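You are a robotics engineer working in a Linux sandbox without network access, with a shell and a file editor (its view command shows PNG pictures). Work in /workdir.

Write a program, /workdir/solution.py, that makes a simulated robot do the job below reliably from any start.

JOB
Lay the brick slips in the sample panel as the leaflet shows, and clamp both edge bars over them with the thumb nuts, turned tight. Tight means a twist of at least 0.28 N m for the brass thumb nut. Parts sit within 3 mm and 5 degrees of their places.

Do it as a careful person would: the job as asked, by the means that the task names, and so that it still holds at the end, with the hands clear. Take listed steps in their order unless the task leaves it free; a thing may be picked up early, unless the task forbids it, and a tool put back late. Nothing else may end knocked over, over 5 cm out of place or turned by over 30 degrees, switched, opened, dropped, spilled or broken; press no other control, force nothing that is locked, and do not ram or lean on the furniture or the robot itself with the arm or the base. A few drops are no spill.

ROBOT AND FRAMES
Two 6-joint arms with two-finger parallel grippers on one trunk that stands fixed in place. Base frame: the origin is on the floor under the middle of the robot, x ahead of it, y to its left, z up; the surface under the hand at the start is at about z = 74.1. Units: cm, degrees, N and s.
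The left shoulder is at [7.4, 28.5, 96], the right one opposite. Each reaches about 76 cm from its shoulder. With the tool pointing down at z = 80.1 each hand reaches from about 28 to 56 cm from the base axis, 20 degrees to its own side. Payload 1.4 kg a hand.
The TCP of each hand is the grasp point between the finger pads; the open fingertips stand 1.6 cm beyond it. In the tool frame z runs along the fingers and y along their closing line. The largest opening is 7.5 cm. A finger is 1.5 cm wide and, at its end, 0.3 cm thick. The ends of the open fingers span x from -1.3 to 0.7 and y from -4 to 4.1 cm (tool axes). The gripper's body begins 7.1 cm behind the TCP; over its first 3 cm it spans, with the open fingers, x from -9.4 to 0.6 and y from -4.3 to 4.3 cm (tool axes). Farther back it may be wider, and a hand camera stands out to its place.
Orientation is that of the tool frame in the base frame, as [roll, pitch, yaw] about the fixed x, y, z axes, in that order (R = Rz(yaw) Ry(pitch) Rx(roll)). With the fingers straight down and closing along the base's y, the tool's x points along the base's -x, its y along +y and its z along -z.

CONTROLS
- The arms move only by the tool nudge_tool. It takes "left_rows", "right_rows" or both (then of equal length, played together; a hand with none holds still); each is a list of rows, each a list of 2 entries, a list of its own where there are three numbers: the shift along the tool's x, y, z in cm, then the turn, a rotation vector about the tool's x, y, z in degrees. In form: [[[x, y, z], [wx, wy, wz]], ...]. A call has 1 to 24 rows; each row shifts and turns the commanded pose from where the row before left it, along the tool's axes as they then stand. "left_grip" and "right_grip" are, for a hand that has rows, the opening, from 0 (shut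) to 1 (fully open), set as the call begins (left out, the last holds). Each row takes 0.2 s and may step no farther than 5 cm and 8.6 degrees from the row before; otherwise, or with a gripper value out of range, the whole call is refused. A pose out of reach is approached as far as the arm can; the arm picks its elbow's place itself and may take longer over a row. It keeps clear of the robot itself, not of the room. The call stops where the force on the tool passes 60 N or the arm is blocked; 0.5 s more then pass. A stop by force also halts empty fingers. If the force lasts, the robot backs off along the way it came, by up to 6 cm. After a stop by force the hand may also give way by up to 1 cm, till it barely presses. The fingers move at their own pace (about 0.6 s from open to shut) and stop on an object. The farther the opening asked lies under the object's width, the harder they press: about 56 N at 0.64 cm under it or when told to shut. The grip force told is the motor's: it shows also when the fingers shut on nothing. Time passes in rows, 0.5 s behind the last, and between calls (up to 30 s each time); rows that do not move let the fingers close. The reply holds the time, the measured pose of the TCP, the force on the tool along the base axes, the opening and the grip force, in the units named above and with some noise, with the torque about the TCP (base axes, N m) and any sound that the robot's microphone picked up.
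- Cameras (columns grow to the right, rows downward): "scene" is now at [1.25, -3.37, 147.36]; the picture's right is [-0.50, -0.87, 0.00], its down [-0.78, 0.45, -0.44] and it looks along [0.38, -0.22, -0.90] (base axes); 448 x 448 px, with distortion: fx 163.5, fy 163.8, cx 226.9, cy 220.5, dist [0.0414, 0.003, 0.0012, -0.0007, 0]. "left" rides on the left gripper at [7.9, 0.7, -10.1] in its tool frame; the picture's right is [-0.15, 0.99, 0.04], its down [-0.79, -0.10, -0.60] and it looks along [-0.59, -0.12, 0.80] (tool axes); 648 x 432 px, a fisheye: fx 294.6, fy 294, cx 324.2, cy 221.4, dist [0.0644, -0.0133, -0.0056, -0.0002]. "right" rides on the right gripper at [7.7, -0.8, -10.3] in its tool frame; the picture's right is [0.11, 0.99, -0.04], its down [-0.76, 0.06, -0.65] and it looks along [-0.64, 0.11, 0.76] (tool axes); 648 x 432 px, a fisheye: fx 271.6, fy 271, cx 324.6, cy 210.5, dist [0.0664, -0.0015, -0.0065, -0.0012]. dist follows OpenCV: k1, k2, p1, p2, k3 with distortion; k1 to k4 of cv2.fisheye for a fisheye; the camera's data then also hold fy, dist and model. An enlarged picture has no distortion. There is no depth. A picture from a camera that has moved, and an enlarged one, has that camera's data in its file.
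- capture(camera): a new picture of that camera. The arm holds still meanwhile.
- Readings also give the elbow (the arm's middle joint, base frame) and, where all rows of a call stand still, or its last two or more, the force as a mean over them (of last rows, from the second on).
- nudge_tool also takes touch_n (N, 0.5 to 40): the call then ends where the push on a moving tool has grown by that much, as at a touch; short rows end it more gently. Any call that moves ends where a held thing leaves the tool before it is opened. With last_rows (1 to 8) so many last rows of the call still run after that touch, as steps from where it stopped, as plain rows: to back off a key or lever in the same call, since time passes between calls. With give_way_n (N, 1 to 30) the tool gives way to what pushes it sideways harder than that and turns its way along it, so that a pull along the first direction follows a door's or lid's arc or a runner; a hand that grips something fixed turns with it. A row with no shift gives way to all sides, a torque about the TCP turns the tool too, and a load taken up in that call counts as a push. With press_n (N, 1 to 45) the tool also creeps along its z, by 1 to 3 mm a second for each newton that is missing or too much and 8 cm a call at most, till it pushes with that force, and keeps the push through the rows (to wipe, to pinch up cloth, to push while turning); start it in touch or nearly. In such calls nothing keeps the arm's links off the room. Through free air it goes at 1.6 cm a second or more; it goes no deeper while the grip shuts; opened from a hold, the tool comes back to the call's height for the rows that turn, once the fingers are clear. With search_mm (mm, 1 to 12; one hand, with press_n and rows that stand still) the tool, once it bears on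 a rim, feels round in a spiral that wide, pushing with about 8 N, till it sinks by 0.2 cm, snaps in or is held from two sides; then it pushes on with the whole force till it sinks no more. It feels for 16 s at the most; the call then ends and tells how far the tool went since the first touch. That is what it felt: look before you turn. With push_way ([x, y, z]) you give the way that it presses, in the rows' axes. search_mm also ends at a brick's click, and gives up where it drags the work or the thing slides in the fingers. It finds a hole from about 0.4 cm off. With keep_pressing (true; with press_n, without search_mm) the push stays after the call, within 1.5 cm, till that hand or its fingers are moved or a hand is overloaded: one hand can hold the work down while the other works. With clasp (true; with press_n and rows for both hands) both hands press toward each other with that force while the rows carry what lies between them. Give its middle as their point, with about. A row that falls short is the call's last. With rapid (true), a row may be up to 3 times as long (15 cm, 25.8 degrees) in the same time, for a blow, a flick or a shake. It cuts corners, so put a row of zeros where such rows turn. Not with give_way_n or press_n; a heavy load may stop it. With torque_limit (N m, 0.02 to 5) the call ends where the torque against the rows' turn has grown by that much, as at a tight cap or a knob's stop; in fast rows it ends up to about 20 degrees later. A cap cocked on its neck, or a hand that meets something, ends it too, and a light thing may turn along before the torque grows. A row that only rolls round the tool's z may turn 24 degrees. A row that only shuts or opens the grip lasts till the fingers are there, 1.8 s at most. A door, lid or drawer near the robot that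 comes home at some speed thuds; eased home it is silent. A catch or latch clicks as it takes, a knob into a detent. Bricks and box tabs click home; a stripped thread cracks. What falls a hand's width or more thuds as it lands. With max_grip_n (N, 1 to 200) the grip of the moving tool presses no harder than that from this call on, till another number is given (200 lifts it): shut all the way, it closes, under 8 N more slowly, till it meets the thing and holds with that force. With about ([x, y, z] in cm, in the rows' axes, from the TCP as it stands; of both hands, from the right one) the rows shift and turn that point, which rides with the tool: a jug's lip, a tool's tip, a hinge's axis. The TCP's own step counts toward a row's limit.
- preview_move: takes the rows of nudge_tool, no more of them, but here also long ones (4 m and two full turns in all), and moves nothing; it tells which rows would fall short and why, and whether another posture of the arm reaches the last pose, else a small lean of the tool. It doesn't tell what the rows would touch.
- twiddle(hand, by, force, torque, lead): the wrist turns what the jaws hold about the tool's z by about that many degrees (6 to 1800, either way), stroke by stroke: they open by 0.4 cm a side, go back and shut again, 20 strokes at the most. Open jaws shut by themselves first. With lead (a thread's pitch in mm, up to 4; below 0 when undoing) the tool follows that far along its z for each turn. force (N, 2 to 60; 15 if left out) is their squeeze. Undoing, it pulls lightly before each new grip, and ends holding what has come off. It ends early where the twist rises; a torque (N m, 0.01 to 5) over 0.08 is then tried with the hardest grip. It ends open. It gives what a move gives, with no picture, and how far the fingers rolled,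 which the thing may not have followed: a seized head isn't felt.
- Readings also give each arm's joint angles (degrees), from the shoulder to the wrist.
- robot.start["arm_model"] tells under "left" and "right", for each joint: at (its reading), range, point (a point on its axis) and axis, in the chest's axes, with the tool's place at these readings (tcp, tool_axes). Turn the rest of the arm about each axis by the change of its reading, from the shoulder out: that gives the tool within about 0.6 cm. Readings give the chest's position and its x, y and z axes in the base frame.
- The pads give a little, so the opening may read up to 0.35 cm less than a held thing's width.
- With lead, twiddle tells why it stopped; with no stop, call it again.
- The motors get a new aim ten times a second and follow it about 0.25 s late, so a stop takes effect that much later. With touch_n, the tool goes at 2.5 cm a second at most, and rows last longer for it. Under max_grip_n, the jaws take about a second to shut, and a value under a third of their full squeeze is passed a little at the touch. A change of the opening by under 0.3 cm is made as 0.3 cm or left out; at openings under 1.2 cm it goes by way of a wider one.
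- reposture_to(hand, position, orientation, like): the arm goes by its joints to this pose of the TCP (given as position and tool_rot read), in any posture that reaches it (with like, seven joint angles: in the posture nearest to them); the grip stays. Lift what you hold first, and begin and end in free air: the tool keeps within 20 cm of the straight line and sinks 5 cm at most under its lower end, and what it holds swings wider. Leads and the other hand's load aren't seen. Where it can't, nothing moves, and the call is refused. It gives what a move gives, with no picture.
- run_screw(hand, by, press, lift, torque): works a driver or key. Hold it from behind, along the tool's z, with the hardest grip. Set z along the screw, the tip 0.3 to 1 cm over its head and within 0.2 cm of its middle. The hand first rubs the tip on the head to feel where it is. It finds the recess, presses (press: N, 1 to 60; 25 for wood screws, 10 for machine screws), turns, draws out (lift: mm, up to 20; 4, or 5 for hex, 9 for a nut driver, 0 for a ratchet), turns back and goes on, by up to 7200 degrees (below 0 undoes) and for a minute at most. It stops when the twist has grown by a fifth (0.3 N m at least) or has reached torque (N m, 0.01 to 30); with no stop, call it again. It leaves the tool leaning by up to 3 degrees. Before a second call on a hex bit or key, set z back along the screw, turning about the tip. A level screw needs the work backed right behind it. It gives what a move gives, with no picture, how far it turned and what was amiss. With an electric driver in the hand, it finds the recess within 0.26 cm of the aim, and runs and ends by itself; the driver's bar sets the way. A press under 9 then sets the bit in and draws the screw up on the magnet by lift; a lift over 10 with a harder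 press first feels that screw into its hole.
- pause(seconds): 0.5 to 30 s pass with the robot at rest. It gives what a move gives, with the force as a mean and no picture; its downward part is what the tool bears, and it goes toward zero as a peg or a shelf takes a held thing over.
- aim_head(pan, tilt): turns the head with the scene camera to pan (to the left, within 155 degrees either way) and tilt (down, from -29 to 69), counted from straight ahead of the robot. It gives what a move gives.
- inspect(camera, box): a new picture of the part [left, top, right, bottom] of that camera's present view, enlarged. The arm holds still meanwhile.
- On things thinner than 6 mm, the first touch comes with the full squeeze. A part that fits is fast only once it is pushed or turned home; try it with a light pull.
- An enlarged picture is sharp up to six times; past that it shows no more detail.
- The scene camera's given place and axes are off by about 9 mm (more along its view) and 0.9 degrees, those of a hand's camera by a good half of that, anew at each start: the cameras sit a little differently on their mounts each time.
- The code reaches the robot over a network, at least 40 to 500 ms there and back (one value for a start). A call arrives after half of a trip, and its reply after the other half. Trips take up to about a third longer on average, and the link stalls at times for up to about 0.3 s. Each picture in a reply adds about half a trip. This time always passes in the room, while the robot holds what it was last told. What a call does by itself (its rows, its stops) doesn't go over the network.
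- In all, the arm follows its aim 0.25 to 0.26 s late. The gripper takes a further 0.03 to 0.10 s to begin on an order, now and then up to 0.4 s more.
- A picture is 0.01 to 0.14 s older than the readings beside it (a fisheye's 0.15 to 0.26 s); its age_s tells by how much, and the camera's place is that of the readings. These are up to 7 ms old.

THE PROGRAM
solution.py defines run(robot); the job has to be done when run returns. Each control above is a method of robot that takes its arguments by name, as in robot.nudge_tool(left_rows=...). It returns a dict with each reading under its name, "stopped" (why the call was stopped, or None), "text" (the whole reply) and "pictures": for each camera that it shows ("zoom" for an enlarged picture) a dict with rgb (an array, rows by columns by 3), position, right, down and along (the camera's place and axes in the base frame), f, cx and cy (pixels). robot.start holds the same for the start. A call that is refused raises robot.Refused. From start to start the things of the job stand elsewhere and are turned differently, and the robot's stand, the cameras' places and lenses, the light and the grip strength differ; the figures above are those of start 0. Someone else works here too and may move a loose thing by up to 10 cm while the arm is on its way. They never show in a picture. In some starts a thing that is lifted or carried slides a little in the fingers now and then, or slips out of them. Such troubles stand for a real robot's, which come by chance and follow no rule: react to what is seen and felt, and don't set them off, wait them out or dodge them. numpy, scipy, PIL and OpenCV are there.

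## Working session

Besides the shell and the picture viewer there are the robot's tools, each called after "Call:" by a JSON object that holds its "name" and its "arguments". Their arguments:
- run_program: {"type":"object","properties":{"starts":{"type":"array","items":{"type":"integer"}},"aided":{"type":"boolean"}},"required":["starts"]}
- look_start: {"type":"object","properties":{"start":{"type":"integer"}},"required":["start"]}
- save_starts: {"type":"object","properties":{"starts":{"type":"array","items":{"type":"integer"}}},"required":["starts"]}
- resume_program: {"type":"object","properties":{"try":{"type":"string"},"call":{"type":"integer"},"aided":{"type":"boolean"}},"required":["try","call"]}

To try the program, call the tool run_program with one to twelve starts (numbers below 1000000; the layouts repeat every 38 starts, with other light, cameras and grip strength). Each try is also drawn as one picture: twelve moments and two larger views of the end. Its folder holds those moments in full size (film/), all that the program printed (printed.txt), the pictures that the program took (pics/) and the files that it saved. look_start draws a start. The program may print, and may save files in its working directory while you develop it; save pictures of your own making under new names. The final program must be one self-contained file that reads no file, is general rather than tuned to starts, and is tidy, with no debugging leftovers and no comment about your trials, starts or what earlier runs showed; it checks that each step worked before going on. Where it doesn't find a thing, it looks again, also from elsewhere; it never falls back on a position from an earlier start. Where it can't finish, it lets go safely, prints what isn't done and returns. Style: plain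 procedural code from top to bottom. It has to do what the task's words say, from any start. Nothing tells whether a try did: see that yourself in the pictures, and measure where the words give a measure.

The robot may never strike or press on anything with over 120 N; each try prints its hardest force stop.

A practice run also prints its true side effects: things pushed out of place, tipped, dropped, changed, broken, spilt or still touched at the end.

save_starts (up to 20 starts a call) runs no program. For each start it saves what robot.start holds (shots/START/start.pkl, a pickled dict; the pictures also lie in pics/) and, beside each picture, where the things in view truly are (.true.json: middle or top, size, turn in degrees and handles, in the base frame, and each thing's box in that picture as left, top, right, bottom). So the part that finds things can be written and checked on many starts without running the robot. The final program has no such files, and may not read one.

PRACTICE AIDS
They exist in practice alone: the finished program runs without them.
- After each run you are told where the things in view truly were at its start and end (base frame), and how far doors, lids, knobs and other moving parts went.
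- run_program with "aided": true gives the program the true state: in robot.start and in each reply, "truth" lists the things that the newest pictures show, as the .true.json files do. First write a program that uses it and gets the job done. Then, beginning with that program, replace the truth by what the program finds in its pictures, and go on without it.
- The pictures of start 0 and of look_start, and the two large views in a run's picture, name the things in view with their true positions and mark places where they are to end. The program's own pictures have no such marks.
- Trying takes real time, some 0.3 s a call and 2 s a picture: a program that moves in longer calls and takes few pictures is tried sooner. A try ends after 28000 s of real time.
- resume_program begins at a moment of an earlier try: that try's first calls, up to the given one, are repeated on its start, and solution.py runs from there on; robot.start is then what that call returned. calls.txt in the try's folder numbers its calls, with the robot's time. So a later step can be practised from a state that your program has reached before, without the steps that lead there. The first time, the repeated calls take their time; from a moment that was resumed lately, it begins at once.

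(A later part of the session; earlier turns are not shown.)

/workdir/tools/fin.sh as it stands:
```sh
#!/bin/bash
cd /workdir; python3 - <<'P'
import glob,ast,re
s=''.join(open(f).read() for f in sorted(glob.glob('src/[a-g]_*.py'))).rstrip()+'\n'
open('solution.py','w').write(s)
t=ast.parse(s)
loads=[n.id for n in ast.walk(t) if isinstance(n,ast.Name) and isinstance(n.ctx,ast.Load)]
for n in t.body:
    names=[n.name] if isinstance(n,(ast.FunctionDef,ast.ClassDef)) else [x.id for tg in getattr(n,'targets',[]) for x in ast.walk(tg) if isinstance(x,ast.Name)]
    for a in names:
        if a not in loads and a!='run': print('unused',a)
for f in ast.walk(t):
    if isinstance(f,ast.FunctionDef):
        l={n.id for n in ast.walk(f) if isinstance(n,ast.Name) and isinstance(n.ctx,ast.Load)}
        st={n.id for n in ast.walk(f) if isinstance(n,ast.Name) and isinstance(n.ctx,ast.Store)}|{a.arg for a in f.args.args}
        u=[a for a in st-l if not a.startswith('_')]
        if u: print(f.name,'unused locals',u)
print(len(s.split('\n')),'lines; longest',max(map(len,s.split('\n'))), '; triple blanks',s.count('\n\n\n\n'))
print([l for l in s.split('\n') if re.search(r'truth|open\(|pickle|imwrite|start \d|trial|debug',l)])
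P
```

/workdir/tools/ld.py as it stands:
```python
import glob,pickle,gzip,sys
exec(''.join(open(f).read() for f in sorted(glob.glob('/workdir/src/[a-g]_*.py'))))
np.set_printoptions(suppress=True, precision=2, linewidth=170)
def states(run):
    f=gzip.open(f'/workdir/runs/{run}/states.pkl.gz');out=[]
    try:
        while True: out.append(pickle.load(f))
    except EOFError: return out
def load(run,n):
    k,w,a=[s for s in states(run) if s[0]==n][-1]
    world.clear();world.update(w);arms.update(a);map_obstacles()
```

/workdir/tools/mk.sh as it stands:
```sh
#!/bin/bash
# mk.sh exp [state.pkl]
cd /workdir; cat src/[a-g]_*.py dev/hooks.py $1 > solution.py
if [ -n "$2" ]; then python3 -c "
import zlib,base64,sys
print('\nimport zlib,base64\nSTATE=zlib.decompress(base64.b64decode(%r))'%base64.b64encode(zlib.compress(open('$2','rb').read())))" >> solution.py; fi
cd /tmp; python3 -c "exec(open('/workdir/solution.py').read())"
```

```bash
cd /workdir && export OMP_NUM_THREADS=1 OPENBLAS_NUM_THREADS=1 && (nohup python3 tools/simplan.py 0 380 2 > /tmp/s0.txt 2>&1 &) ; (nohup python3 tools/simplan.py 1 380 2 > /tmp/s1.txt 2>&1 &) ; sleep 570; cat /tmp/s0.txt /tmp/s1.txt | wc -l; grep -hE "STUCK|ROOM|!|Error" /tmp/s0.txt /tmp/s1.txt | cut -c1-260
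```

```text
207
13 13 w1001  Y:R-1,ROOMs6,d12/7@15,d11/3@15,R2, R:L2,s10,R3, H:L-2,L-2,R-1,R1, E:R-2,d12/9@15,d2/5@0,L2, T:L-3,[-0/144/0]R2,[-0/144/0] 6s
51 13 w1001 moved h Y:R-1,ROOMs6,d12/7@15,d11/4@0,R2, R:L1,s9,R3, H:L-2,R-2,L-1,R1, E:R-2,d5/8@0,L-1, T:L-2,[-0/144/0]R-1,[-0/144/0] 5s
71 33 w33  Y:R-1,L4, R:R0,L3, H:R-2,L8,d3/3@15,R-0,ROOMs6,d11/9@30,d5/6@30,R10, E:R-3,s6,L-1, T:R-3,[-0/144/0]s28,L12,[10/144/1] 9s
89 13 w1001  Y:R-1,ROOMs6,d12/7@15,d11/4@0,R2, R:L2,s10,R3, H:L-2,L-2,R-2,R1, E:R-2,d12/9@15,d3/6@15,L0, T:L-3,[-0/144/0]R-1,[-0/144/0] 5s
109 33 w147  Y:R-1,L3, R:R0,R5, H:R-2,L8,d3/4@15,R2,ROOMs6,d12/9@30,d12/6@30,R12, E:R-3,L6, T:R-3,[-0/144/0]s27,L11,[10/144/1] 9s
127 13 w13  Y:R-1,ROOMs4,d12/7@15,d11/3@15,R2, R:L2,s9,R2, H:L-2,L-2,R-1,R2, E:R-3,R9, T:L-3,[-0/144/0]s5,R-3,[-0/144/0] 6s
147 33 w1021  Y:R-1,L3, R:R0,R7, H:R-1,L9,d12/6@30,R5,ROOMs8,d12/14@30,d12/9@30,d11/7@15,d8/4@15,R14, E:R-3,L6, T:R-3,[-0/144/0]s32,L11,[10/144/1] 10s
165 13 w13  Y:R-1,ROOMs4,d12/7@15,d11/4@0,R2, R:L2,s9,R2, H:L-2,L-2,R-1,R2, E:R-3,d12/10@15,d2/6@15,L4, T:L-3,[-0/144/0]R2,[-0/144/0] 6s
185 33 w33  Y:R-1,L4, R:R0,L3, H:R-2,L8,d3/2@15,R-0,ROOMs6,d12/8@30,R14, E:R-3,s6,L-1, T:R-3,[-0/144/0]s27,L11,[10/144/2] 10s
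203 13 w1001 moved t Y:R-1,ROOMs6,d12/7@15,d11/4@15,R2, R:L2,s10,R2, H:L-2,R-2,L-1,R1, E:R-2,d5/9@0,d8/6@0,L-0, T:L-3,[-0/144/0]R-1,[-0/144/0] 7s
```

```bash
cd /workdir && cat src/b_vision.py; sleep 480; cat /tmp/s0.txt /tmp/s1.txt | wc -l; grep -hE "STUCK|!|Error|\[10/" /tmp/s0.txt /tmp/s1.txt | cut -c1-230
```

```text
# ---------------------------------------------------------------- pictures

# How the picture is expected to change across an edge, outward, in the channels of channels().
ANY, DARKER, SHADED, LIGHTER, COLDER = (0, 0, 0), (-1, 0, 0), (-1, 0.5, 0), (1, 0, 0), (0, -1, -0.5)


def channels(rgb):
    """Log brightness, red against blue, and red against green."""
    log = np.log(cv2.GaussianBlur(rgb.astype(np.float32), (0, 0), 0.7) + 30)
    return np.dstack([log @ np.float32([0.3, 0.55, 0.15]), log[..., 0] - log[..., 2], 1.5 * (log[..., 0] - log[..., 1])])


def prepared(picture):
    """A picture with its camera's stated pose, its channels and a mask of the usable pixels."""
    camera = pose(picture["position"])
    camera[:3, :3] = Rotation.from_matrix(np.transpose([picture["right"], picture["down"], picture["along"]])).as_matrix()
    return dict(picture, camera=camera, channels=channels(picture["rgb"]), usable=np.ones(picture["rgb"].shape[:2], np.uint8))


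def project(picture, points):
    """The pixels at which points of the room are seen."""
    x, y, z = np.moveaxis(apply(inv(picture["camera"]), points), -1, 0)
    if picture.get("model") == "fisheye":
        radius = np.hypot(x, y) + 1e-9
        angle = np.minimum(np.arctan2(radius, z), 1.45)
        gain = angle * np.polyval([*picture["dist"][3::-1], 1], angle ** 2) / radius
    else:
        gain = 1 / np.maximum(z, 1e-3)
    return np.stack([picture["cx"] + picture["f"] * gain * x, picture["cy"] + picture.get("fy", picture["f"]) * gain * y], -1)


def sample(image, pixels):
    """An image's values at a two-dimensional array of pixels; zero outside."""
    return cv2.remap(image, pixels.astype(np.float32), None, cv2.INTER_LINEAR)


def blot(picture, points, margin):
    """Takes what a convex body hides out of the usable pixels."""
    hull = cv2.convexHull(np.int32(np.round(np.clip(project(picture, points), -3000, 3000))))
    cv2.fillConvexPoly(picture["usable"], hull, 0)
    cv2.polylines(picture["usable"], [hull], True, 0, 2 * margin + 1)


# ---------------------------------------------------------------- edge models
# A model is an array with a row for each edge point: its place, the edge's direction, the outward
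# direction, the change expected across it, and the group (0 or 1) that it is scored in.

def line(start, end, outward, change, group, spacing=0.6):
    start, end = np.array(start, float), np.array(end, float)
    count = max(1, round(length(end - start) / spacing))
    share = (np.arange(count)[:, None] + 0.5) / count
    rest = np.r_[(end - start) / length(end - start), outward, change, group]
    return np.c_[start + share * (end - start), np.tile(rest, (count, 1))]


def circle(middle, radius, outward, change, group, count):
    angle = np.arange(count) * 2 * np.pi / count
    spoke = xyz(np.cos(angle), np.sin(angle))
    return np.c_[middle + radius * spoke, xyz(-np.sin(angle), np.cos(angle)), outward * spoke,
                 np.tile(np.r_[change, group], (count, 1))]


def box_edges(kind, eye, outline=ANY, with_foot=False):
    """The top edges of a box. A side that faces the eye shows in shade, and may show its foot."""
    box, rows = corners(kind), []
    for i in range(4):
        start, end, spacing = box[4 + i], box[4 + (i + 1) % 4], 0.35 if i % 2 else 0.6
        outward = np.cross(end - start, (0, 0, 1)) / length(end - start)
        facing = (eye - start) @ outward / abs(eye[2] - start[2])
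        rows.append(line(start, end, outward, SHADED if facing > 0.07 else outline, i % 2, spacing))
        if with_foot and facing > 0.18:
            along, rounding = (end - start) / length(end - start), 0.035 * (xyz(z=1) - outward)
            rows += [line(box[i] + rounding, box[(i + 1) % 4] + rounding, outward, ANY, i % 2, 2 * spacing),
                     line(box[i], start, -along, ANY, 1 - i % 2, 0.15 / min(facing, 0.7)),
                     line(box[(i + 1) % 4], end, along, ANY, 1 - i % 2, 0.15 / min(facing, 0.7))]
    return np.vstack(rows)


def nut_edges(eye, hole=DARKER):
    """A nut from any side: the outline of its knurled head, and its hole and collar as far as they show."""
    radius, _, height = size_of("thumb nut") * [0.5, 0.5, 1]
    collar, neck = COLLAR_RADIUS * world["scale"], COLLAR_HEIGHT * world["scale"]
    toward, slope = xyz(*eye[:2]) / length(eye[:2]), eye[2] / length(eye)

    def arc(z, size, near, group, count):
        ring = circle((0, 0, z), size, 1, ANY, group, count)
        return ring[(ring[:, 6:9] @ toward > 0) == near]

    def flanks(low, high, size, group):
        outs = [way * np.cross(toward, (0, 0, 1)) for way in (-1, 1)]
        return [line(size * out + (0, 0, low), size * out + (0, 0, high), out, ANY, group, 0.3) for out in outs]

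    rows = [arc(height, 0.93 * radius, eye[2] < height, 0, 28), arc(neck, 0.95 * radius, eye[2] > neck, 0, 20),
            *flanks(neck, 0.9 * height, 0.97 * radius, 0)]
    if abs(slope) > 0.2:
        rows.append(circle((0, 0, height * (slope > 0)), 0.3 * radius, -1, hole, slope > 0, 14))
    if slope < 0.2:
        rows += [arc(0, collar, True, 1, 20), *flanks(0, neck, collar, 1)]
    if slope < 0:
        rows.append(arc(neck, collar, True, 1, 20))
    return np.vstack(rows)


def part_edges(kind, eye, loose):
    if kind == "thumb nut":
        return nut_edges(eye)
    rows, scale = [box_edges(kind, eye, ANY, loose)], world["scale"]
    if kind == "edge bar":
        rows += [circle(xyz(x, 0, 0.95) * scale, radius * scale, -1, ANY, 1, 10)
                 for x, radius in ((-PIN_Y, 0.39), (0, 0.49), (PIN_Y, 0.39))]
    return np.vstack(rows)


def carried(edges, T):
    turned = [edges[:, i:i + 3] @ T[:3, :3].T for i in (3, 6)]
    return np.c_[apply(T, edges[:, :3]), turned[0], turned[1], edges[:, 9:]]


def in_sight(points, eye, low, high):
    """Which points a box between two corners does not hide from the eye."""
    low, high = (np.array([low, high])[:, None] - eye) / (points - eye + 1e-9)
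    enter, leave = np.minimum(low, high).max(1), np.maximum(low, high).min(1)
    return (enter > leave) | (enter > 1) | (leave < 0)


def unhidden(edges, eye, solids):
    """The edge points that none of the solids, given as (kind, pose), hides from the eye."""
    for kind, T in solids:
        box = corners(kind, 0.12)
        edges = edges[in_sight(apply(inv(T), edges[:, :3]), apply(inv(T), eye), box[0], box[6] + (0, 0, 0.1))]
    return edges


def panel_solids():
    """The rails and the parts that are in place, in the panel's frame."""
    rails = [("rail", pose((way * RAIL_X * world["scale"], 0, 0))) for way in (-1, 1)]
    return rails + [(SEATS[seat][0], T) for seat, T in world["seated"].items()]


def panel_edges(eye):
    """The edges of the panel as far as it is built."""
    scale, rows = world["scale"], []
    for seat, (kind, place, _) in enumerate(SEATS[:8]):
        rim = corners(kind, POCKET_PLAY * scale)[:4] + xyz(*place[:2], POCKET_RIM) * scale
        for i in range(4):
            start, end = rim[i], rim[(i + 1) % 4]
            inward = np.cross((0, 0, 1), end - start) / length(end - start)
            if seat not in world["seated"] and (eye - start) @ inward > -0.8 * (eye[2] - start[2]):
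                rows.append(line(start, end, inward, DARKER, i % 2, 0.7 if i % 2 else 1.2))
    border = box_edges("panel", eye)
    rows.append(border[border[:, 12] == 0][::2])
    solids = panel_solids()
    rows = [unhidden(np.vstack(rows), eye, solids)]
    for i, (kind, T) in enumerate(solids):
        if kind != "thumb nut":
            edges = carried(box_edges(kind, apply(inv(T), eye), COLDER if kind == "rail" else ANY), T)
            edges[:, 12] = np.abs(edges[:, 4]) > 0.7
            rows.append(unhidden(edges[::2] if kind == "rail" else edges, eye, solids[:i] + solids[i + 1:]))
    return np.vstack(rows)


def finger_edges(_eye):
    """The outline of the open fingers, in the tool's frame."""
    outer = [(0.7, 3.95, 0.98), (0.7, 4.11, 0.04), (0.7, 4.3, -1), (0.7, 4.6, -2.05), (0.7, 5.03, -3.09), (0.7, 5.48, -4.14)]
    inner = [(-0.88, 3.75, 0.8), (-1.9, 3.75, -0.4), (-2.51, 3.75, -1.4), (-3.08, 3.75, -2.4), (-3.82, 3.75, -3.4)]
    tip = [(0.33, 4.0, 1.62), (0.33, 4.08, 1.62)]
    rows = []
    for mirror in ((1, -1, 1), (1, 1, 1)):
        for points, outward, spacing in ((outer, (0, 1, 0), 0.3), (inner, (0, -1, 0), 0.4), (tip, (0, 0, 1), 0.02)):
            points = np.multiply(points, mirror)
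            rows += [line(a, b, np.multiply(outward, mirror), LIGHTER, mirror[1] > 0, spacing) for a, b in zip(points, points[1:])]
    return np.vstack(rows)


# ---------------------------------------------------------------- fitting a model to a picture

def edge_pixels(picture, T, edges, pivot):
    """Each edge point's pixel, its outward normal there, and how far along that normal it goes
    for each cm and degree that the model moves about the pivot."""
    pixels = project(picture, apply(T, edges[:, :3]))
    rate = np.stack([(project(picture, apply(T, edges[:, :3] + 1e-3 * axis)) - pixels) / 1e-3 for axis in np.eye(3)], -1)
    along = np.einsum("nij,nj->ni", rate, edges[:, 3:6])
    normal = along[:, ::-1] * [1, -1] / (length(along)[:, None] + 1e-9)
    normal *= np.sign(np.einsum("ni,nij,nj->n", normal, rate, edges[:, 6:9]))[:, None]
    shift = np.einsum("ni,nij->nj", normal, rate)
    return pixels, normal, np.c_[shift, np.radians(np.cross(edges[:, :3] - pivot, shift))]


def edges_near(picture, pixels, normal, change, reach, tint):
    """Offsets and strengths of the strongest image edges along each normal, and where the
    search line is in view."""
    steps = np.arange(-reach - 2, reach + 3)
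    track = pixels[:, None] + steps[:, None] * normal[:, None]
    beside = normal[:, None, ::-1] * [1.5, -1.5]
    profile = sum(sample(picture["channels"], track + i * beside) for i in (-1, 0, 1))
    slope = (profile[:, 2:] - profile[:, :-2]) / 6
    agreement = (slope * change[:, None]).sum(2)
    size = np.where(change[:, :1] != 0, np.maximum(agreement, 0), length(slope) * np.where(agreement >= 0, 1, 0.2))
    usable = (sample(picture["usable"], track - beside) & sample(picture["usable"], track + beside)) > 0
    usable = usable[:, :-4] & usable[:, 4:]
    before, here, after = size[:, :-2], size[:, 1:-1], size[:, 2:]
    peak = (here > before) & (here >= after) & usable
    strength = peak * here ** 2 / (here ** 2 + 0.012 ** 2) * (0.6 + 0.4 * here / (here + 0.05))
    if tint is not None:
        strength *= 0.1 + 0.9 / (1 + (length(profile[:, :-4, 1:] / 3 - tint) / 0.2) ** 6)
    offset = np.where(peak, steps[2:-2] + 0.5 * (before - after) / np.minimum(before - 2 * here + after, -1e-9), 1e3)
    best = np.argsort(-strength, 1)[:, :6]
    return np.take_along_axis(offset, best, 1), np.take_along_axis(strength, best, 1), usable


def search_step(rate, offset, strength, so_far, width):
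    """A narrowing random search for the move that lays the most model points on image edges."""
    random = np.random.default_rng(0)
    moves, step, spread = np.zeros((1, 6)), 1.2 * width, length(rate)
    grid = np.arange(-64, 65, dtype=np.float32)
    while step * np.median(spread) > 1:
        moves = np.r_[moves, moves[random.integers(len(moves), size=1000)] + step * random.normal(size=(1000, 6))]
        slack = np.maximum(0.6 * step * spread, 2.4)[:, None, None]
        worth = (strength[:, None] * np.maximum(0, 1 - np.abs(grid[:, None] - offset[:, None]) / slack)).max(2)
        cell = np.clip(moves @ rate.T + 64.5, 0, 128).astype(int) + len(grid) * np.arange(len(rate))
        score = worth.ravel()[cell].mean(1) - 0.002 * ((moves + so_far) ** 2).sum(1)
        moves, step = moves[np.argsort(-score)[:30]], 0.55 * step
    return moves[0]


def fit(picture, guess, model, spread, pivot=(0, 0, 0), tint=None):
    """Lays an edge model on a picture. model(eye) gives its edges, and spread how far the guess
    may be off along and about its own axes; tint is the colour to be found inside the edges. Gives
    the pose and a score from 0 to 1: the share of the edges in view that were found, in the worse
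    of the two groups."""
    pivot, spread = np.array(pivot, float), np.array(spread, float)
    move, T, eye = np.zeros(6), guess, picture["camera"][:3, 3]
    for width, slacks in ((1, (4, 3)), (0.3, (3, 2, 1.5)), (0.08, (2, 1.5)), (0, (1.5, 1, 1)), (0, (1, 1))):
        edges = model(apply(inv(T), eye))
        edges = edges[in_sight(apply(T, edges[:, :3]), eye, *TRUNK_PLATE)]
        if len(edges) < 8:
            return guess, 0.0
        pixels, normal, rate = edge_pixels(picture, T, edges, pivot)
        rate = rate * spread
        reach = int(4 + width * min(56, 3 * np.percentile(length(rate), 90)))
        offset, strength, usable = edges_near(picture, pixels, normal, edges[:, 9:12], reach, tint)
        keep = usable.any(1)
        if keep.sum() < 8:
            return guess, 0.0
        rate, offset, strength = rate[keep], offset[keep], strength[keep]
        step, rows = search_step(rate, offset, strength, move, width), np.arange(len(rate))
        for slack in slacks:
            miss = offset - (rate @ step)[:, None]
            nearest = (strength * np.exp(-0.5 * (miss / (slack + 0.5)) ** 2)).argmax(1)
            miss = miss[rows, nearest]
            weight = strength[rows, nearest] * np.exp(-0.5 * (miss / slack) ** 2)
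            step = step + np.linalg.solve(rate.T @ (rate * weight[:, None]) + np.eye(6), rate.T @ (weight * miss) - move - step)
        move = move + step
        T = guess @ pose(pivot + (move * spread)[:3], (move * spread)[3:]) @ pose(-pivot)
    in_view, group = usable[keep, reach], edges[keep, 12]
    return T, min(weight[in_view & (group == i)].sum() / max((in_view & (group == i)).sum(), 6) for i in (0, 1))


def top_pixels(picture, kind, T):
    face = corners(kind)[6] * xyz(*np.meshgrid(np.linspace(-0.9, 0.9, 15), np.linspace(-0.8, 0.8, 7)), 1)
    return project(picture, apply(T, face))


def top_colour(picture, kind, T):
    """The median of the channels over a part's top."""
    pixels = top_pixels(picture, kind, T)
    seen = sample(picture["channels"], pixels)[sample(picture["usable"], pixels) > 0]
    return np.median(seen, 0) if len(seen) else np.zeros(3)


def fit_part(picture, kind, guess, spread, pivot=None, loose=True):
    """A nut on its rim lets light through its hole. One that is upside down shows faint edges, but a very dark hole."""
    pivot = xyz(z=size_of(kind)[2]) if pivot is None else pivot
    if kind != "thumb nut":
        return fit(picture, guess, lambda eye: part_edges(kind, eye, loose), spread, pivot, top_colour(picture, kind, guess)[1:])
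    if tipping(guess) == 0:
        return fit(picture, guess, nut_edges, (*spread[:3], 0.5, 0.5, 0), pivot)
    if tipping(guess) == 90:
        return fit(picture, guess, lambda eye: nut_edges(eye, ANY), (0.15, *spread[:2], 6, 0.5, 0), pivot)
    T, score = fit(picture, guess, nut_edges, (*spread[:2], 0.06, 0.5, 0.5, 0), pivot)
    rings = np.array([circle((0, 0, 0), radius, 1, ANY, 0, 12)[:, :3] for radius in (0.15, 0.56)])
    hole, collar = sample(picture["channels"], project(picture, apply(T, rings)))[..., 0].mean(1)
    return T, score + np.clip(collar - hole - 0.3, -0.3, 0.15)


372
12 12 w12  Y:R-1,R3, R:R0,s16,R9, H:L-2,R4,R8,L9, E:R-3,L-2, T:s8,R-3,[-0/144/0]s24,L8,[10/144/0] 6s
50 12 w1000  Y:R-1,R3, R:R0,s17,s17,s17,s17,s17,R11, H:L-2,R4,R8,L9, E:R-3,L-2, T:s8,R-3,[-0/144/0]s24,L9,[10/144/1] 6s
164 12 w12 moved r Y:R-1,R3, R:R0,s15,R9, H:L-2,R4,R7,L10, E:R-3,L-2, T:s8,R-3,[-0/144/0]s25,L9,[10/144/1] 6s
240 12 w1000 moved h Y:R-1,R3, R:R0,s8,R1, H:L-1,R4,R8,L9, E:R-3,L-2, T:s8,R-3,[-0/144/0]s23,L9,[10/144/1] 6s
71 33 w33  Y:R-1,L4, R:R0,L3, H:R-2,L8,d3/3@15,R-0,ROOMs6,d11/9@30,d5/6@30,R10, E:R-3,s6,L-1, T:R-3,[-0/144/0]s28,L12,[10/144/1] 9s
109 33 w147  Y:R-1,L3, R:R0,R5, H:R-2,L8,d3/4@15,R2,ROOMs6,d12/9@30,d12/6@30,R12, E:R-3,L6, T:R-3,[-0/144/0]s27,L11,[10/144/1] 9s
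147 33 w1021  Y:R-1,L3, R:R0,R7, H:R-1,L9,d12/6@30,R5,ROOMs8,d12/14@30,d12/9@30,d11/7@15,d8/4@15,R14, E:R-3,L6, T:R-3,[-0/144/0]s32,L11,[10/144/1] 10s
185 33 w33  Y:R-1,L4, R:R0,L3, H:R-2,L8,d3/2@15,R-0,ROOMs6,d12/8@30,R14, E:R-3,s6,L-1, T:R-3,[-0/144/0]s27,L11,[10/144/2] 10s
223 33 w1021 moved e Y:R-1,L3, R:R0,R7, H:R-2,L10,d5/4@15,R-0,ROOMs7,d12/10@30,d12/6@30,R12, E:R-3,L-1, T:R-3,[-0/144/0]s27,L11,[10/144/1] 10s
261 33 w147  Y:R-1,L4, R:R0,R5, H:R-2,L9,d3/4@15,R1,ROOMs6,d12/9@30,d12/6@30,R12, E:R-3,s6,L-1, T:R-3,[-0/144/0]s28,L12,[10/144/2] 10s
375 33 w1021  Y:R-1,L4, R:R0,L3, H:R-2,L9,d3/2@15,R-0,ROOMs6,d12/8@30,d12/5@30,R9, E:R-3,s6,L-1, T:R-3,[-0/144/0]s27,L12,[10/144/3] 10s
```

```bash
cd /workdir; pgrep -fa simplan; cat /tmp/s0.txt /tmp/s1.txt | wc -l; echo "stuck/failed:"; grep -hE "STUCK|!|Error" /tmp/s0.txt /tmp/s1.txt | cut -c1-230; echo "repeated regrips:"; grep -hE "(s[0-9]+,){3}" /tmp/s0.txt /tmp/s1.txt | cut -c1-230; grep -n "NUT_LEAN_COST\|mirages\|def plan_room\|def tilt_of" src/*
```

```text
380
stuck/failed:
repeated regrips:
50 12 w1000  Y:R-1,R3, R:R0,s17,s17,s17,s17,s17,R11, H:L-2,R4,R8,L9, E:R-3,L-2, T:s8,R-3,[-0/144/0]s24,L9,[10/144/1] 6s
src/c_survey.py:208:    return sum(length(place - part["pose"][:2, 3]) < 2 for place in world["mirages"]) > 1
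src/d_plan.py:199:def tilt_of(grip):
src/f_skills.py:33:        world["mirages"].append(part["pose"][:2, 3])
src/g_main.py:46:        world["mirages"] = []
src/g_main.py:91:def plan_room(blocked):
src/g_main.py:211:                  "mirages": [], "chance": np.random.default_rng(0)})
```

```bash
cd /workdir && tools/fin.sh && cp solution.py /tmp/cand_v4.py && tools/mk.sh exp/u.py && tail -4 solution.py
```

```text
1979 lines; longest 157 ; triple blanks 0
[]
        pickle.dump(cv2.imencode('.jpg', overlay(picture, T, nut_edges, '#%d nut %d %.2f' % (len(_FITS) - 1, tipping(T), s)), [1, 85])[1], open('fits.pkl', 'ab'))

_run=run
def run(robot): _run(Spy(robot))
```

Call:
{"name": "run_program", "arguments": {"starts": [507,527,538,544,565,520,1022,582], "aided": true}}

```text
start 507: the program ran to its end; ended at 1365 s after 703 calls; force stops 0; side effects: none; picture: runs/070_start507/film.png
truly, at the start (base frame, cm): sample panel middle [37.0, -15.6, 76.0], turned -89.0 degrees; yellow brick slip middle [30.4, -57.3, 74.5], turned -167.0 degrees; yellow brick slip middle [22.0, -29.7, 74.5], turned -89.0 degrees; red brick slip middle [33.2, 15.2, 74.5], turned -178.0 degrees; red brick slip middle [30.9, 23.3, 74.5], turned 179.0 degrees; brown half slip middle [33.6, 33.8, 74.5], turned -66.0 degrees; brown half slip middle [51.4, 30.1, 74.5], turned 95.0 degrees; brown half slip middle [60.7, -40.9, 74.5], turned 7.0 degrees; brown half slip middle [48.5, -56.7, 74.5], turned 157.0 degrees; edge bar middle [21.8, -5.0, 74.2], turned 1.0 degrees; edge bar middle [31.9, -45.1, 74.2], turned 88.0 degrees; brass thumb nut middle [50.0, 11.8, 74.5], turned 2.0 degrees; brass thumb nut middle [57.3, -48.1, 74.5], turned -123.0 degrees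; leaflet middle [67.3, -10.7, 86.8], turned -80.0 degrees; fence nut middle [38.7, 45.7, 74.4], turned -84.0 degrees
truly, at the end (base frame, cm): sample panel middle [37.0, -15.6, 76.0], turned -89.0 degrees; yellow brick slip middle [37.3, -26.1, 75.7], turned -89.0 degrees; yellow brick slip middle [36.7, -5.0, 75.7], turned 91.0 degrees; red brick slip middle [30.0, -15.8, 75.7], turned -89.0 degrees; red brick slip middle [44.0, -15.3, 75.7], turned -89.0 degrees; brown half slip middle [29.7, 0.0, 75.7], turned -89.0 degrees; brown half slip middle [43.6, 0.3, 75.7], turned 91.0 degrees; brown half slip middle [44.2, -31.1, 75.7], turned -89.0 degrees; brown half slip middle [30.4, -31.5, 75.7], turned 91.0 degrees; edge bar middle [36.5, 6.3, 77.0], turned 91.0 degrees; edge bar middle [37.5, -37.4, 77.0], turned 91.0 degrees; brass thumb nut middle [36.5, 6.3, 78.3], turned 67.0 degrees; brass thumb nut middle [37.5, -37.4, 78.3], turned 113.0 degrees; cross screwdriver middle [23.1, 63.2, 75.3], turned 57.0 degrees; fence nut middle [37.6, 52.9, 74.4], turned -135.0 degrees
The panel is laid and both thumb nuts are tight.

start 527: the program ran to its end; ended at 1687 s after 916 calls; force stops 0; side effects: none; picture: runs/070_start527/film.png
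truly, at the start (base frame, cm): sample panel middle [46.7, -13.2, 75.2], turned -103.0 degrees; yellow brick slip middle [45.9, 30.9, 73.8], turned 91.0 degrees; yellow brick slip middle [35.9, -41.9, 73.8], turned -3.0 degrees; red brick slip middle [42.5, 14.7, 73.8], turned -6.0 degrees; red brick slip middle [33.1, -56.6, 73.8], turned 13.0 degrees; brown half slip middle [64.4, 15.2, 73.8], turned -63.0 degrees; brown half slip middle [63.7, -4.3, 73.8], turned 80.0 degrees; brown half slip middle [61.3, -31.1, 73.8], turned -86.0 degrees; brown half slip middle [49.5, -52.3, 73.8], turned 40.0 degrees; edge bar middle [30.3, -2.4, 73.6], turned -9.0 degrees; edge bar middle [29.7, -25.7, 73.6], turned -14.0 degrees; brass thumb nut middle [61.1, -16.2, 73.8], turned -80.0 degrees; brass thumb nut middle [70.6, -49.2, 73.8], turned -135.0 degrees; cross screwdriver middle [41.5, 55.2, 74.6], turned 12.0 degrees; fence nut middle [56.6, 45.5, 73.9], turned -73.0 degrees; fence nut middle [56.2, 51.0, 73.9], turned -156.0 degrees
truly, at the end (base frame, cm): sample panel middle [46.6, -13.1, 75.2], turned -103.0 degrees; yellow brick slip middle [48.8, -3.5, 75.0], turned 77.0 degrees; yellow brick slip middle [44.4, -22.7, 75.0], turned 77.0 degrees; red brick slip middle [52.9, -14.5, 75.0], turned 78.0 degrees; red brick slip middle [40.3, -11.7, 75.0], turned 77.0 degrees; brown half slip middle [43.5, 2.7, 75.0], turned -103.0 degrees; brown half slip middle [56.2, -0.1, 75.0], turned -103.0 degrees; brown half slip middle [36.9, -26.3, 75.0], turned -103.0 degrees; brown half slip middle [49.6, -29.1, 75.0], turned 77.0 degrees; edge bar middle [42.1, -33.2, 76.2], turned -102.0 degrees; edge bar middle [51.0, 6.9, 76.2], turned 77.0 degrees; brass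 thumb nut middle [42.1, -33.2, 77.4], turned -148.0 degrees; brass thumb nut middle [51.1, 6.9, 77.4], turned -156.0 degrees; cross screwdriver middle [41.5, 55.2, 74.6], turned 12.0 degrees
The panel is laid and both thumb nuts are tight.

start 538: the program ran to its end; ended at 1360 s after 727 calls; force stops 0; side effects: none; picture: runs/070_start538/film.png
truly, at the start (base frame, cm): sample panel middle [37.1, -26.7, 76.8], turned -95.0 degrees; yellow brick slip middle [45.7, 20.8, 75.5], turned -20.0 degrees; yellow brick slip middle [26.5, -54.9, 75.5], turned 10.0 degrees; red brick slip middle [28.8, -66.2, 75.5], turned 171.0 degrees; red brick slip middle [21.7, -39.3, 75.5], turned -96.0 degrees; brown half slip middle [75.1, -8.8, 75.5], turned -128.0 degrees; brown half slip middle [43.4, 9.0, 75.5], turned -80.0 degrees; brown half slip middle [64.9, -66.7, 75.5], turned -138.0 degrees; brown half slip middle [45.8, -68.7, 75.5], turned 3.0 degrees; edge bar middle [22.2, -17.3, 75.3], turned -4.0 degrees; edge bar middle [29.2, 10.4, 75.3], turned -7.0 degrees; brass thumb nut middle [57.7, -16.1, 75.5], turned 34.0 degrees; brass thumb nut middle [59.4, -20.9, 75.5], turned 169.0 degrees; cross screwdriver middle [40.0, 40.8, 76.2], turned 95.0 degrees; fence nut middle [48.7, 39.3, 75.5], turned -128.0 degrees; fence nut middle [49.3, 30.7, 75.5], turned -110.0 degrees
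truly, at the end (base frame, cm): sample panel middle [37.1, -26.7, 76.8], turned -95.0 degrees; yellow brick slip middle [37.9, -17.3, 76.6], turned -95.0 degrees; yellow brick slip middle [36.2, -36.1, 76.6], turned -95.0 degrees; red brick slip middle [43.3, -27.2, 76.6], turned -95.0 degrees; red brick slip middle [30.8, -26.1, 76.6], turned 85.0 degrees; brown half slip middle [44.4, -13.0, 76.6], turned -95.0 degrees; brown half slip middle [32.0, -12.0, 76.6], turned -95.0 degrees; brown half slip middle [29.5, -40.5, 76.6], turned -95.0 degrees; brown half slip middle [42.0, -41.4, 76.6], turned -95.0 degrees; edge bar middle [38.8, -7.0, 77.8], turned 85.0 degrees; edge bar middle [35.4, -46.4, 77.8], turned -95.0 degrees; brass thumb nut middle [35.4, -46.5, 78.9], turned 43.0 degrees; brass thumb nut middle [38.7, -7.0, 78.9], turned -116.0 degrees
A step failed: the half slip does not slide.
The panel is laid and both thumb nuts are tight.

start 544: the program ran to its end; ended at 1380 s after 769 calls; force stops 0; side effects: none; picture: runs/070_start544/film.png
truly, at the start (base frame, cm): sample panel middle [45.6, -23.0, 77.1], turned -91.0 degrees; yellow brick slip middle [39.8, 6.3, 75.5], turned -1.0 degrees; yellow brick slip middle [35.8, -52.0, 75.5], turned -3.0 degrees; red brick slip middle [41.0, 24.9, 75.5], turned -3.0 degrees; red brick slip middle [34.4, -64.0, 75.5], turned 23.0 degrees; brown half slip middle [63.9, 8.4, 75.5], turned -12.0 degrees; brown half slip middle [38.9, 15.1, 75.5], turned -16.0 degrees; brown half slip middle [57.2, -51.5, 75.5], turned 179.0 degrees; brown half slip middle [61.1, -65.5, 75.5], turned 151.0 degrees; edge bar middle [31.0, -10.1, 75.2], turned -1.0 degrees; edge bar middle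 [29.9, -34.6, 75.2], turned -1.0 degrees; brass thumb nut middle [66.8, 1.1, 75.5], turned 102.0 degrees; brass thumb nut middle [60.6, -9.5, 75.5], turned -25.0 degrees; fence nut middle [49.6, 38.6, 75.4], turned -98.0 degrees; fence nut middle [50.3, 44.6, 75.4], turned -48.0 degrees
truly, at the end (base frame, cm): sample panel middle [45.6, -23.0, 77.1], turned -91.0 degrees; yellow brick slip middle [45.9, -12.1, 76.8], turned 89.0 degrees; yellow brick slip middle [45.4, -34.0, 76.8], turned -91.0 degrees; red brick slip middle [52.9, -23.1, 76.8], turned 89.0 degrees; red brick slip middle [38.3, -22.9, 76.8], turned 89.0 degrees; brown half slip middle [53.1, -6.8, 76.8], turned -91.0 degrees; brown half slip middle [38.7, -6.5, 76.8], turned -91.0 degrees; brown half slip middle [52.5, -39.6, 76.8], turned 89.0 degrees; brown half slip middle [38.1, -39.4, 76.8], turned 89.0 degrees; edge bar middle [46.1, -0.2, 78.1], turned 89.0 degrees; edge bar middle [45.1, -45.8, 78.1], turned 89.0 degrees; brass thumb nut middle [46.1, -0.2, 79.5], turned 24.0 degrees; brass thumb nut middle [45.1, -45.8, 79.5], turned 154.0 degrees; cross screwdriver middle [36.3, 57.4, 76.2], turned 86.0 degrees
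The panel is laid and both thumb nuts are tight.

start 565: the program ran to its end; ended at 2023 s after 1010 calls; force stops 0; side effects: none; picture: runs/070_start565/film.png
truly, at the start (base frame, cm): sample panel middle [46.7, -13.2, 75.2], turned -103.0 degrees; yellow brick slip middle [45.9, 30.9, 73.8], turned 91.0 degrees; yellow brick slip middle [35.9, -41.9, 73.8], turned -3.0 degrees; red brick slip middle [42.5, 14.7, 73.8], turned -6.0 degrees; red brick slip middle [33.1, -56.6, 73.8], turned 13.0 degrees; brown half slip middle [64.4, 15.2, 73.8], turned -63.0 degrees; brown half slip middle [63.7, -4.3, 73.8], turned 80.0 degrees; brown half slip middle [61.3, -31.1, 73.8], turned -86.0 degrees; brown half slip middle [49.5, -52.3, 73.8], turned 40.0 degrees; edge bar middle [30.3, -2.4, 73.6], turned -9.0 degrees; edge bar middle [29.7, -25.7, 73.6], turned -14.0 degrees; brass thumb nut middle [61.1, -16.2, 73.8], turned -80.0 degrees; brass thumb nut middle [70.6, -49.2, 73.8], turned -135.0 degrees
truly, at the end (base frame, cm): sample panel middle [46.6, -13.1, 75.2], turned -103.0 degrees; yellow brick slip middle [48.7, -3.5, 75.0], turned 77.0 degrees; yellow brick slip middle [44.5, -22.7, 75.0], turned 77.0 degrees; red brick slip middle [53.0, -14.5, 75.0], turned 77.0 degrees; red brick slip middle [40.2, -11.7, 75.0], turned 77.0 degrees; brown half slip middle [43.5, 2.8, 75.0], turned -103.0 degrees; brown half slip middle [56.1, -0.1, 75.0], turned 77.0 degrees; brown half slip middle [37.0, -26.2, 75.0], turned -103.0 degrees; brown half slip middle [49.6, -29.0, 75.0], turned 77.0 degrees; edge bar middle [42.1, -33.1, 76.2], turned -102.0 degrees; edge bar middle [51.1, 7.0, 76.2], turned 77.0 degrees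; brass thumb nut middle [42.1, -33.1, 77.4], turned 141.0 degrees; brass thumb nut middle [51.1, 7.0, 77.4], turned -169.0 degrees
A step failed: the arm did not arrive.
The panel is laid and both thumb nuts are tight.

start 520: the program ran to its end; ended at 1563 s after 790 calls; force stops 0; side effects: none; picture: runs/070_start520/film.png
truly, at the start (base frame, cm): sample panel middle [45.9, -4.8, 76.8], turned -96.0 degrees; yellow brick slip middle [40.5, 44.6, 75.3], turned -121.0 degrees; yellow brick slip middle [47.5, 25.2, 75.3], turned 1.0 degrees; red brick slip middle [35.6, -33.4, 75.3], turned -5.0 degrees; red brick slip middle [40.3, -50.5, 75.3], turned -94.0 degrees; brown half slip middle [67.0, 23.6, 75.3], turned -165.0 degrees; brown half slip middle [56.1, 40.6, 75.3], turned -54.0 degrees; brown half slip middle [68.2, -37.7, 75.3], turned -166.0 degrees; brown half slip middle [55.1, -45.8, 75.3], turned 0.0 degrees; edge bar middle [32.1, 13.4, 75.0], turned 0.0 degrees; edge bar middle [29.1, -16.2, 75.0], turned -6.0 degrees; brass thumb nut middle [61.2, -7.1, 75.3], turned 90.0 degrees; brass thumb nut middle [74.2, -42.5, 75.3], turned -53.0 degrees
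truly, at the end (base frame, cm): sample panel middle [45.9, -4.7, 76.8], turned -96.0 degrees; yellow brick slip middle [47.0, 5.9, 76.5], turned 84.0 degrees; yellow brick slip middle [44.8, -15.3, 76.5], turned -96.0 degrees; red brick slip middle [52.8, -5.4, 76.5], turned 84.0 degrees; red brick slip middle [38.9, -3.9, 76.5], turned 84.0 degrees; brown half slip middle [54.5, 10.5, 76.5], turned 84.0 degrees; brown half slip middle [40.6, 11.9, 76.5], turned 85.0 degrees; brown half slip middle [37.2, -19.9, 76.5], turned -96.0 degrees; brown half slip middle [51.3, -21.3, 76.5], turned 84.0 degrees; edge bar middle [48.2, 17.3, 77.8], turned 84.0 degrees; edge bar middle [43.7, -26.7, 77.8], turned -96.0 degrees; brass thumb nut middle [43.6, -26.7, 79.1], turned 69.0 degrees; brass thumb nut middle [48.2, 17.3, 79.1], turned -26.0 degrees
The panel is laid and both thumb nuts are tight.

start 1022: the program ran to its end; ended at 1427 s after 719 calls; force stops 1, the hardest at 60 N; side effects: none; picture: runs/070_start1022/film.png
truly, at the start (base frame, cm): sample panel middle [35.8, -16.9, 76.9], turned -101.0 degrees; yellow brick slip middle [35.2, 26.8, 75.5], turned 71.0 degrees; yellow brick slip middle [30.9, -46.0, 75.5], turned 14.0 degrees; red brick slip middle [37.6, 9.9, 75.5], turned -7.0 degrees; red brick slip middle [30.8, -65.6, 75.5], turned 64.0 degrees; brown half slip middle [55.2, 8.4, 75.5], turned -28.0 degrees; brown half slip middle [47.9, 17.6, 75.5], turned 74.0 degrees; brown half slip middle [58.3, -48.2, 75.5], turned -23.0 degrees; brown half slip middle [47.2, -57.2, 75.5], turned -125.0 degrees; edge bar middle [21.4, -5.3, 75.3], turned 1.0 degrees; edge bar middle [18.0, -34.7, 75.3], turned -7.0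 degrees; brass thumb nut middle [50.6, 29.3, 75.5], turned 168.0 degrees; brass thumb nut middle [51.9, -33.9, 75.5], turned -70.0 degrees; leaflet middle [69.4, -17.7, 88.6], turned -102.0 degrees; fence nut middle [45.4, 44.3, 75.6], turned -56.0 degrees; handle knob middle [53.9, 41.7, 77.3], turned -135.0 degrees
truly, at the end (base frame, cm): sample panel middle [35.8, -16.9, 76.9], turned -101.0 degrees; yellow brick slip middle [37.6, -7.6, 76.6], turned -101.0 degrees; yellow brick slip middle [34.0, -26.2, 76.6], turned 79.0 degrees; red brick slip middle [29.8, -15.8, 76.6], turned -101.0 degrees; red brick slip middle [41.9, -18.0, 76.6], turned -101.0 degrees; brown half slip middle [44.5, -4.2, 76.6], turned -101.0 degrees; brown half slip middle [32.3, -1.8, 76.6], turned -101.0 degrees; brown half slip middle [27.0, -29.6, 76.6], turned 79.0 degrees; brown half slip middle [39.2, -32.0, 76.6], turned -101.0 degrees; edge bar middle [39.4, 2.4, 77.8], turned 79.0 degrees; edge bar middle [32.1, -36.1, 77.8], turned 79.0 degrees; brass thumb nut middle [39.4, 2.3, 79.0], turned -86.0 degrees; brass thumb nut middle [32.1, -36.1, 79.0], turned 65.0 degrees; cross screwdriver middle [31.7, 51.9, 76.5], turned 26.0 degrees
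A step failed: the thumb nut is not where it was.
The panel is laid and both thumb nuts are tight.

start 582: the program ran to its end; ended at 1576 s after 805 calls; force stops 0; side effects: none; picture: runs/070_start582/film.png
truly, at the start (base frame, cm): sample panel middle [45.6, -23.0, 77.1], turned -91.0 degrees; yellow brick slip middle [39.8, 6.3, 75.5], turned -1.0 degrees; yellow brick slip middle [35.8, -52.0, 75.5], turned -3.0 degrees; red brick slip middle [41.0, 24.9, 75.5], turned -3.0 degrees; red brick slip middle [34.4, -64.0, 75.5], turned 23.0 degrees; brown half slip middle [63.9, 8.4, 75.5], turned -12.0 degrees; brown half slip middle [38.9, 15.1, 75.5], turned -16.0 degrees; brown half slip middle [57.2, -51.5, 75.5], turned 179.0 degrees; brown half slip middle [61.1, -65.5, 75.5], turned 151.0 degrees; edge bar middle [31.0, -10.1, 75.2], turned -1.0 degrees; edge bar middle [29.9, -34.6, 75.2], turned -1.0 degrees; brass thumb nut middle [66.8, 1.1, 75.5], turned 102.0 degrees; brass thumb nut middle [60.6, -9.5, 75.5], turned -25.0 degrees; fence nut middle [49.6, 38.6, 75.4], turned -98.0 degrees
truly, at the end (base frame, cm): sample panel middle [45.6, -23.0, 77.1], turned -91.0 degrees; yellow brick slip middle [45.9, -12.1, 76.8], turned 89.0 degrees; yellow brick slip middle [45.4, -34.1, 76.8], turned -91.0 degrees; red brick slip middle [38.4, -22.9, 76.8], turned -91.0 degrees; red brick slip middle [52.9, -23.2, 76.8], turned 89.0 degrees; brown half slip middle [53.1, -6.8, 76.8], turned -91.0 degrees; brown half slip middle [38.9, -6.4, 76.8], turned -91.0 degrees; brown half slip middle [52.5, -39.6, 76.8], turned 89.0 degrees; brown half slip middle [38.0, -39.4, 76.8], turned 89.0 degrees; edge bar middle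 [46.1, -0.2, 78.1], turned 89.0 degrees; edge bar middle [45.1, -45.8, 78.1], turned 89.0 degrees; brass thumb nut middle [46.1, -0.2, 79.5], turned 6.0 degrees; brass thumb nut middle [45.1, -45.8, 79.5], turned 160.0 degrees; cross screwdriver middle [36.3, 57.4, 76.2], turned 86.0 degrees
A step failed: the thumb nut is not where it was.
The panel is laid and both thumb nuts are tight.
```

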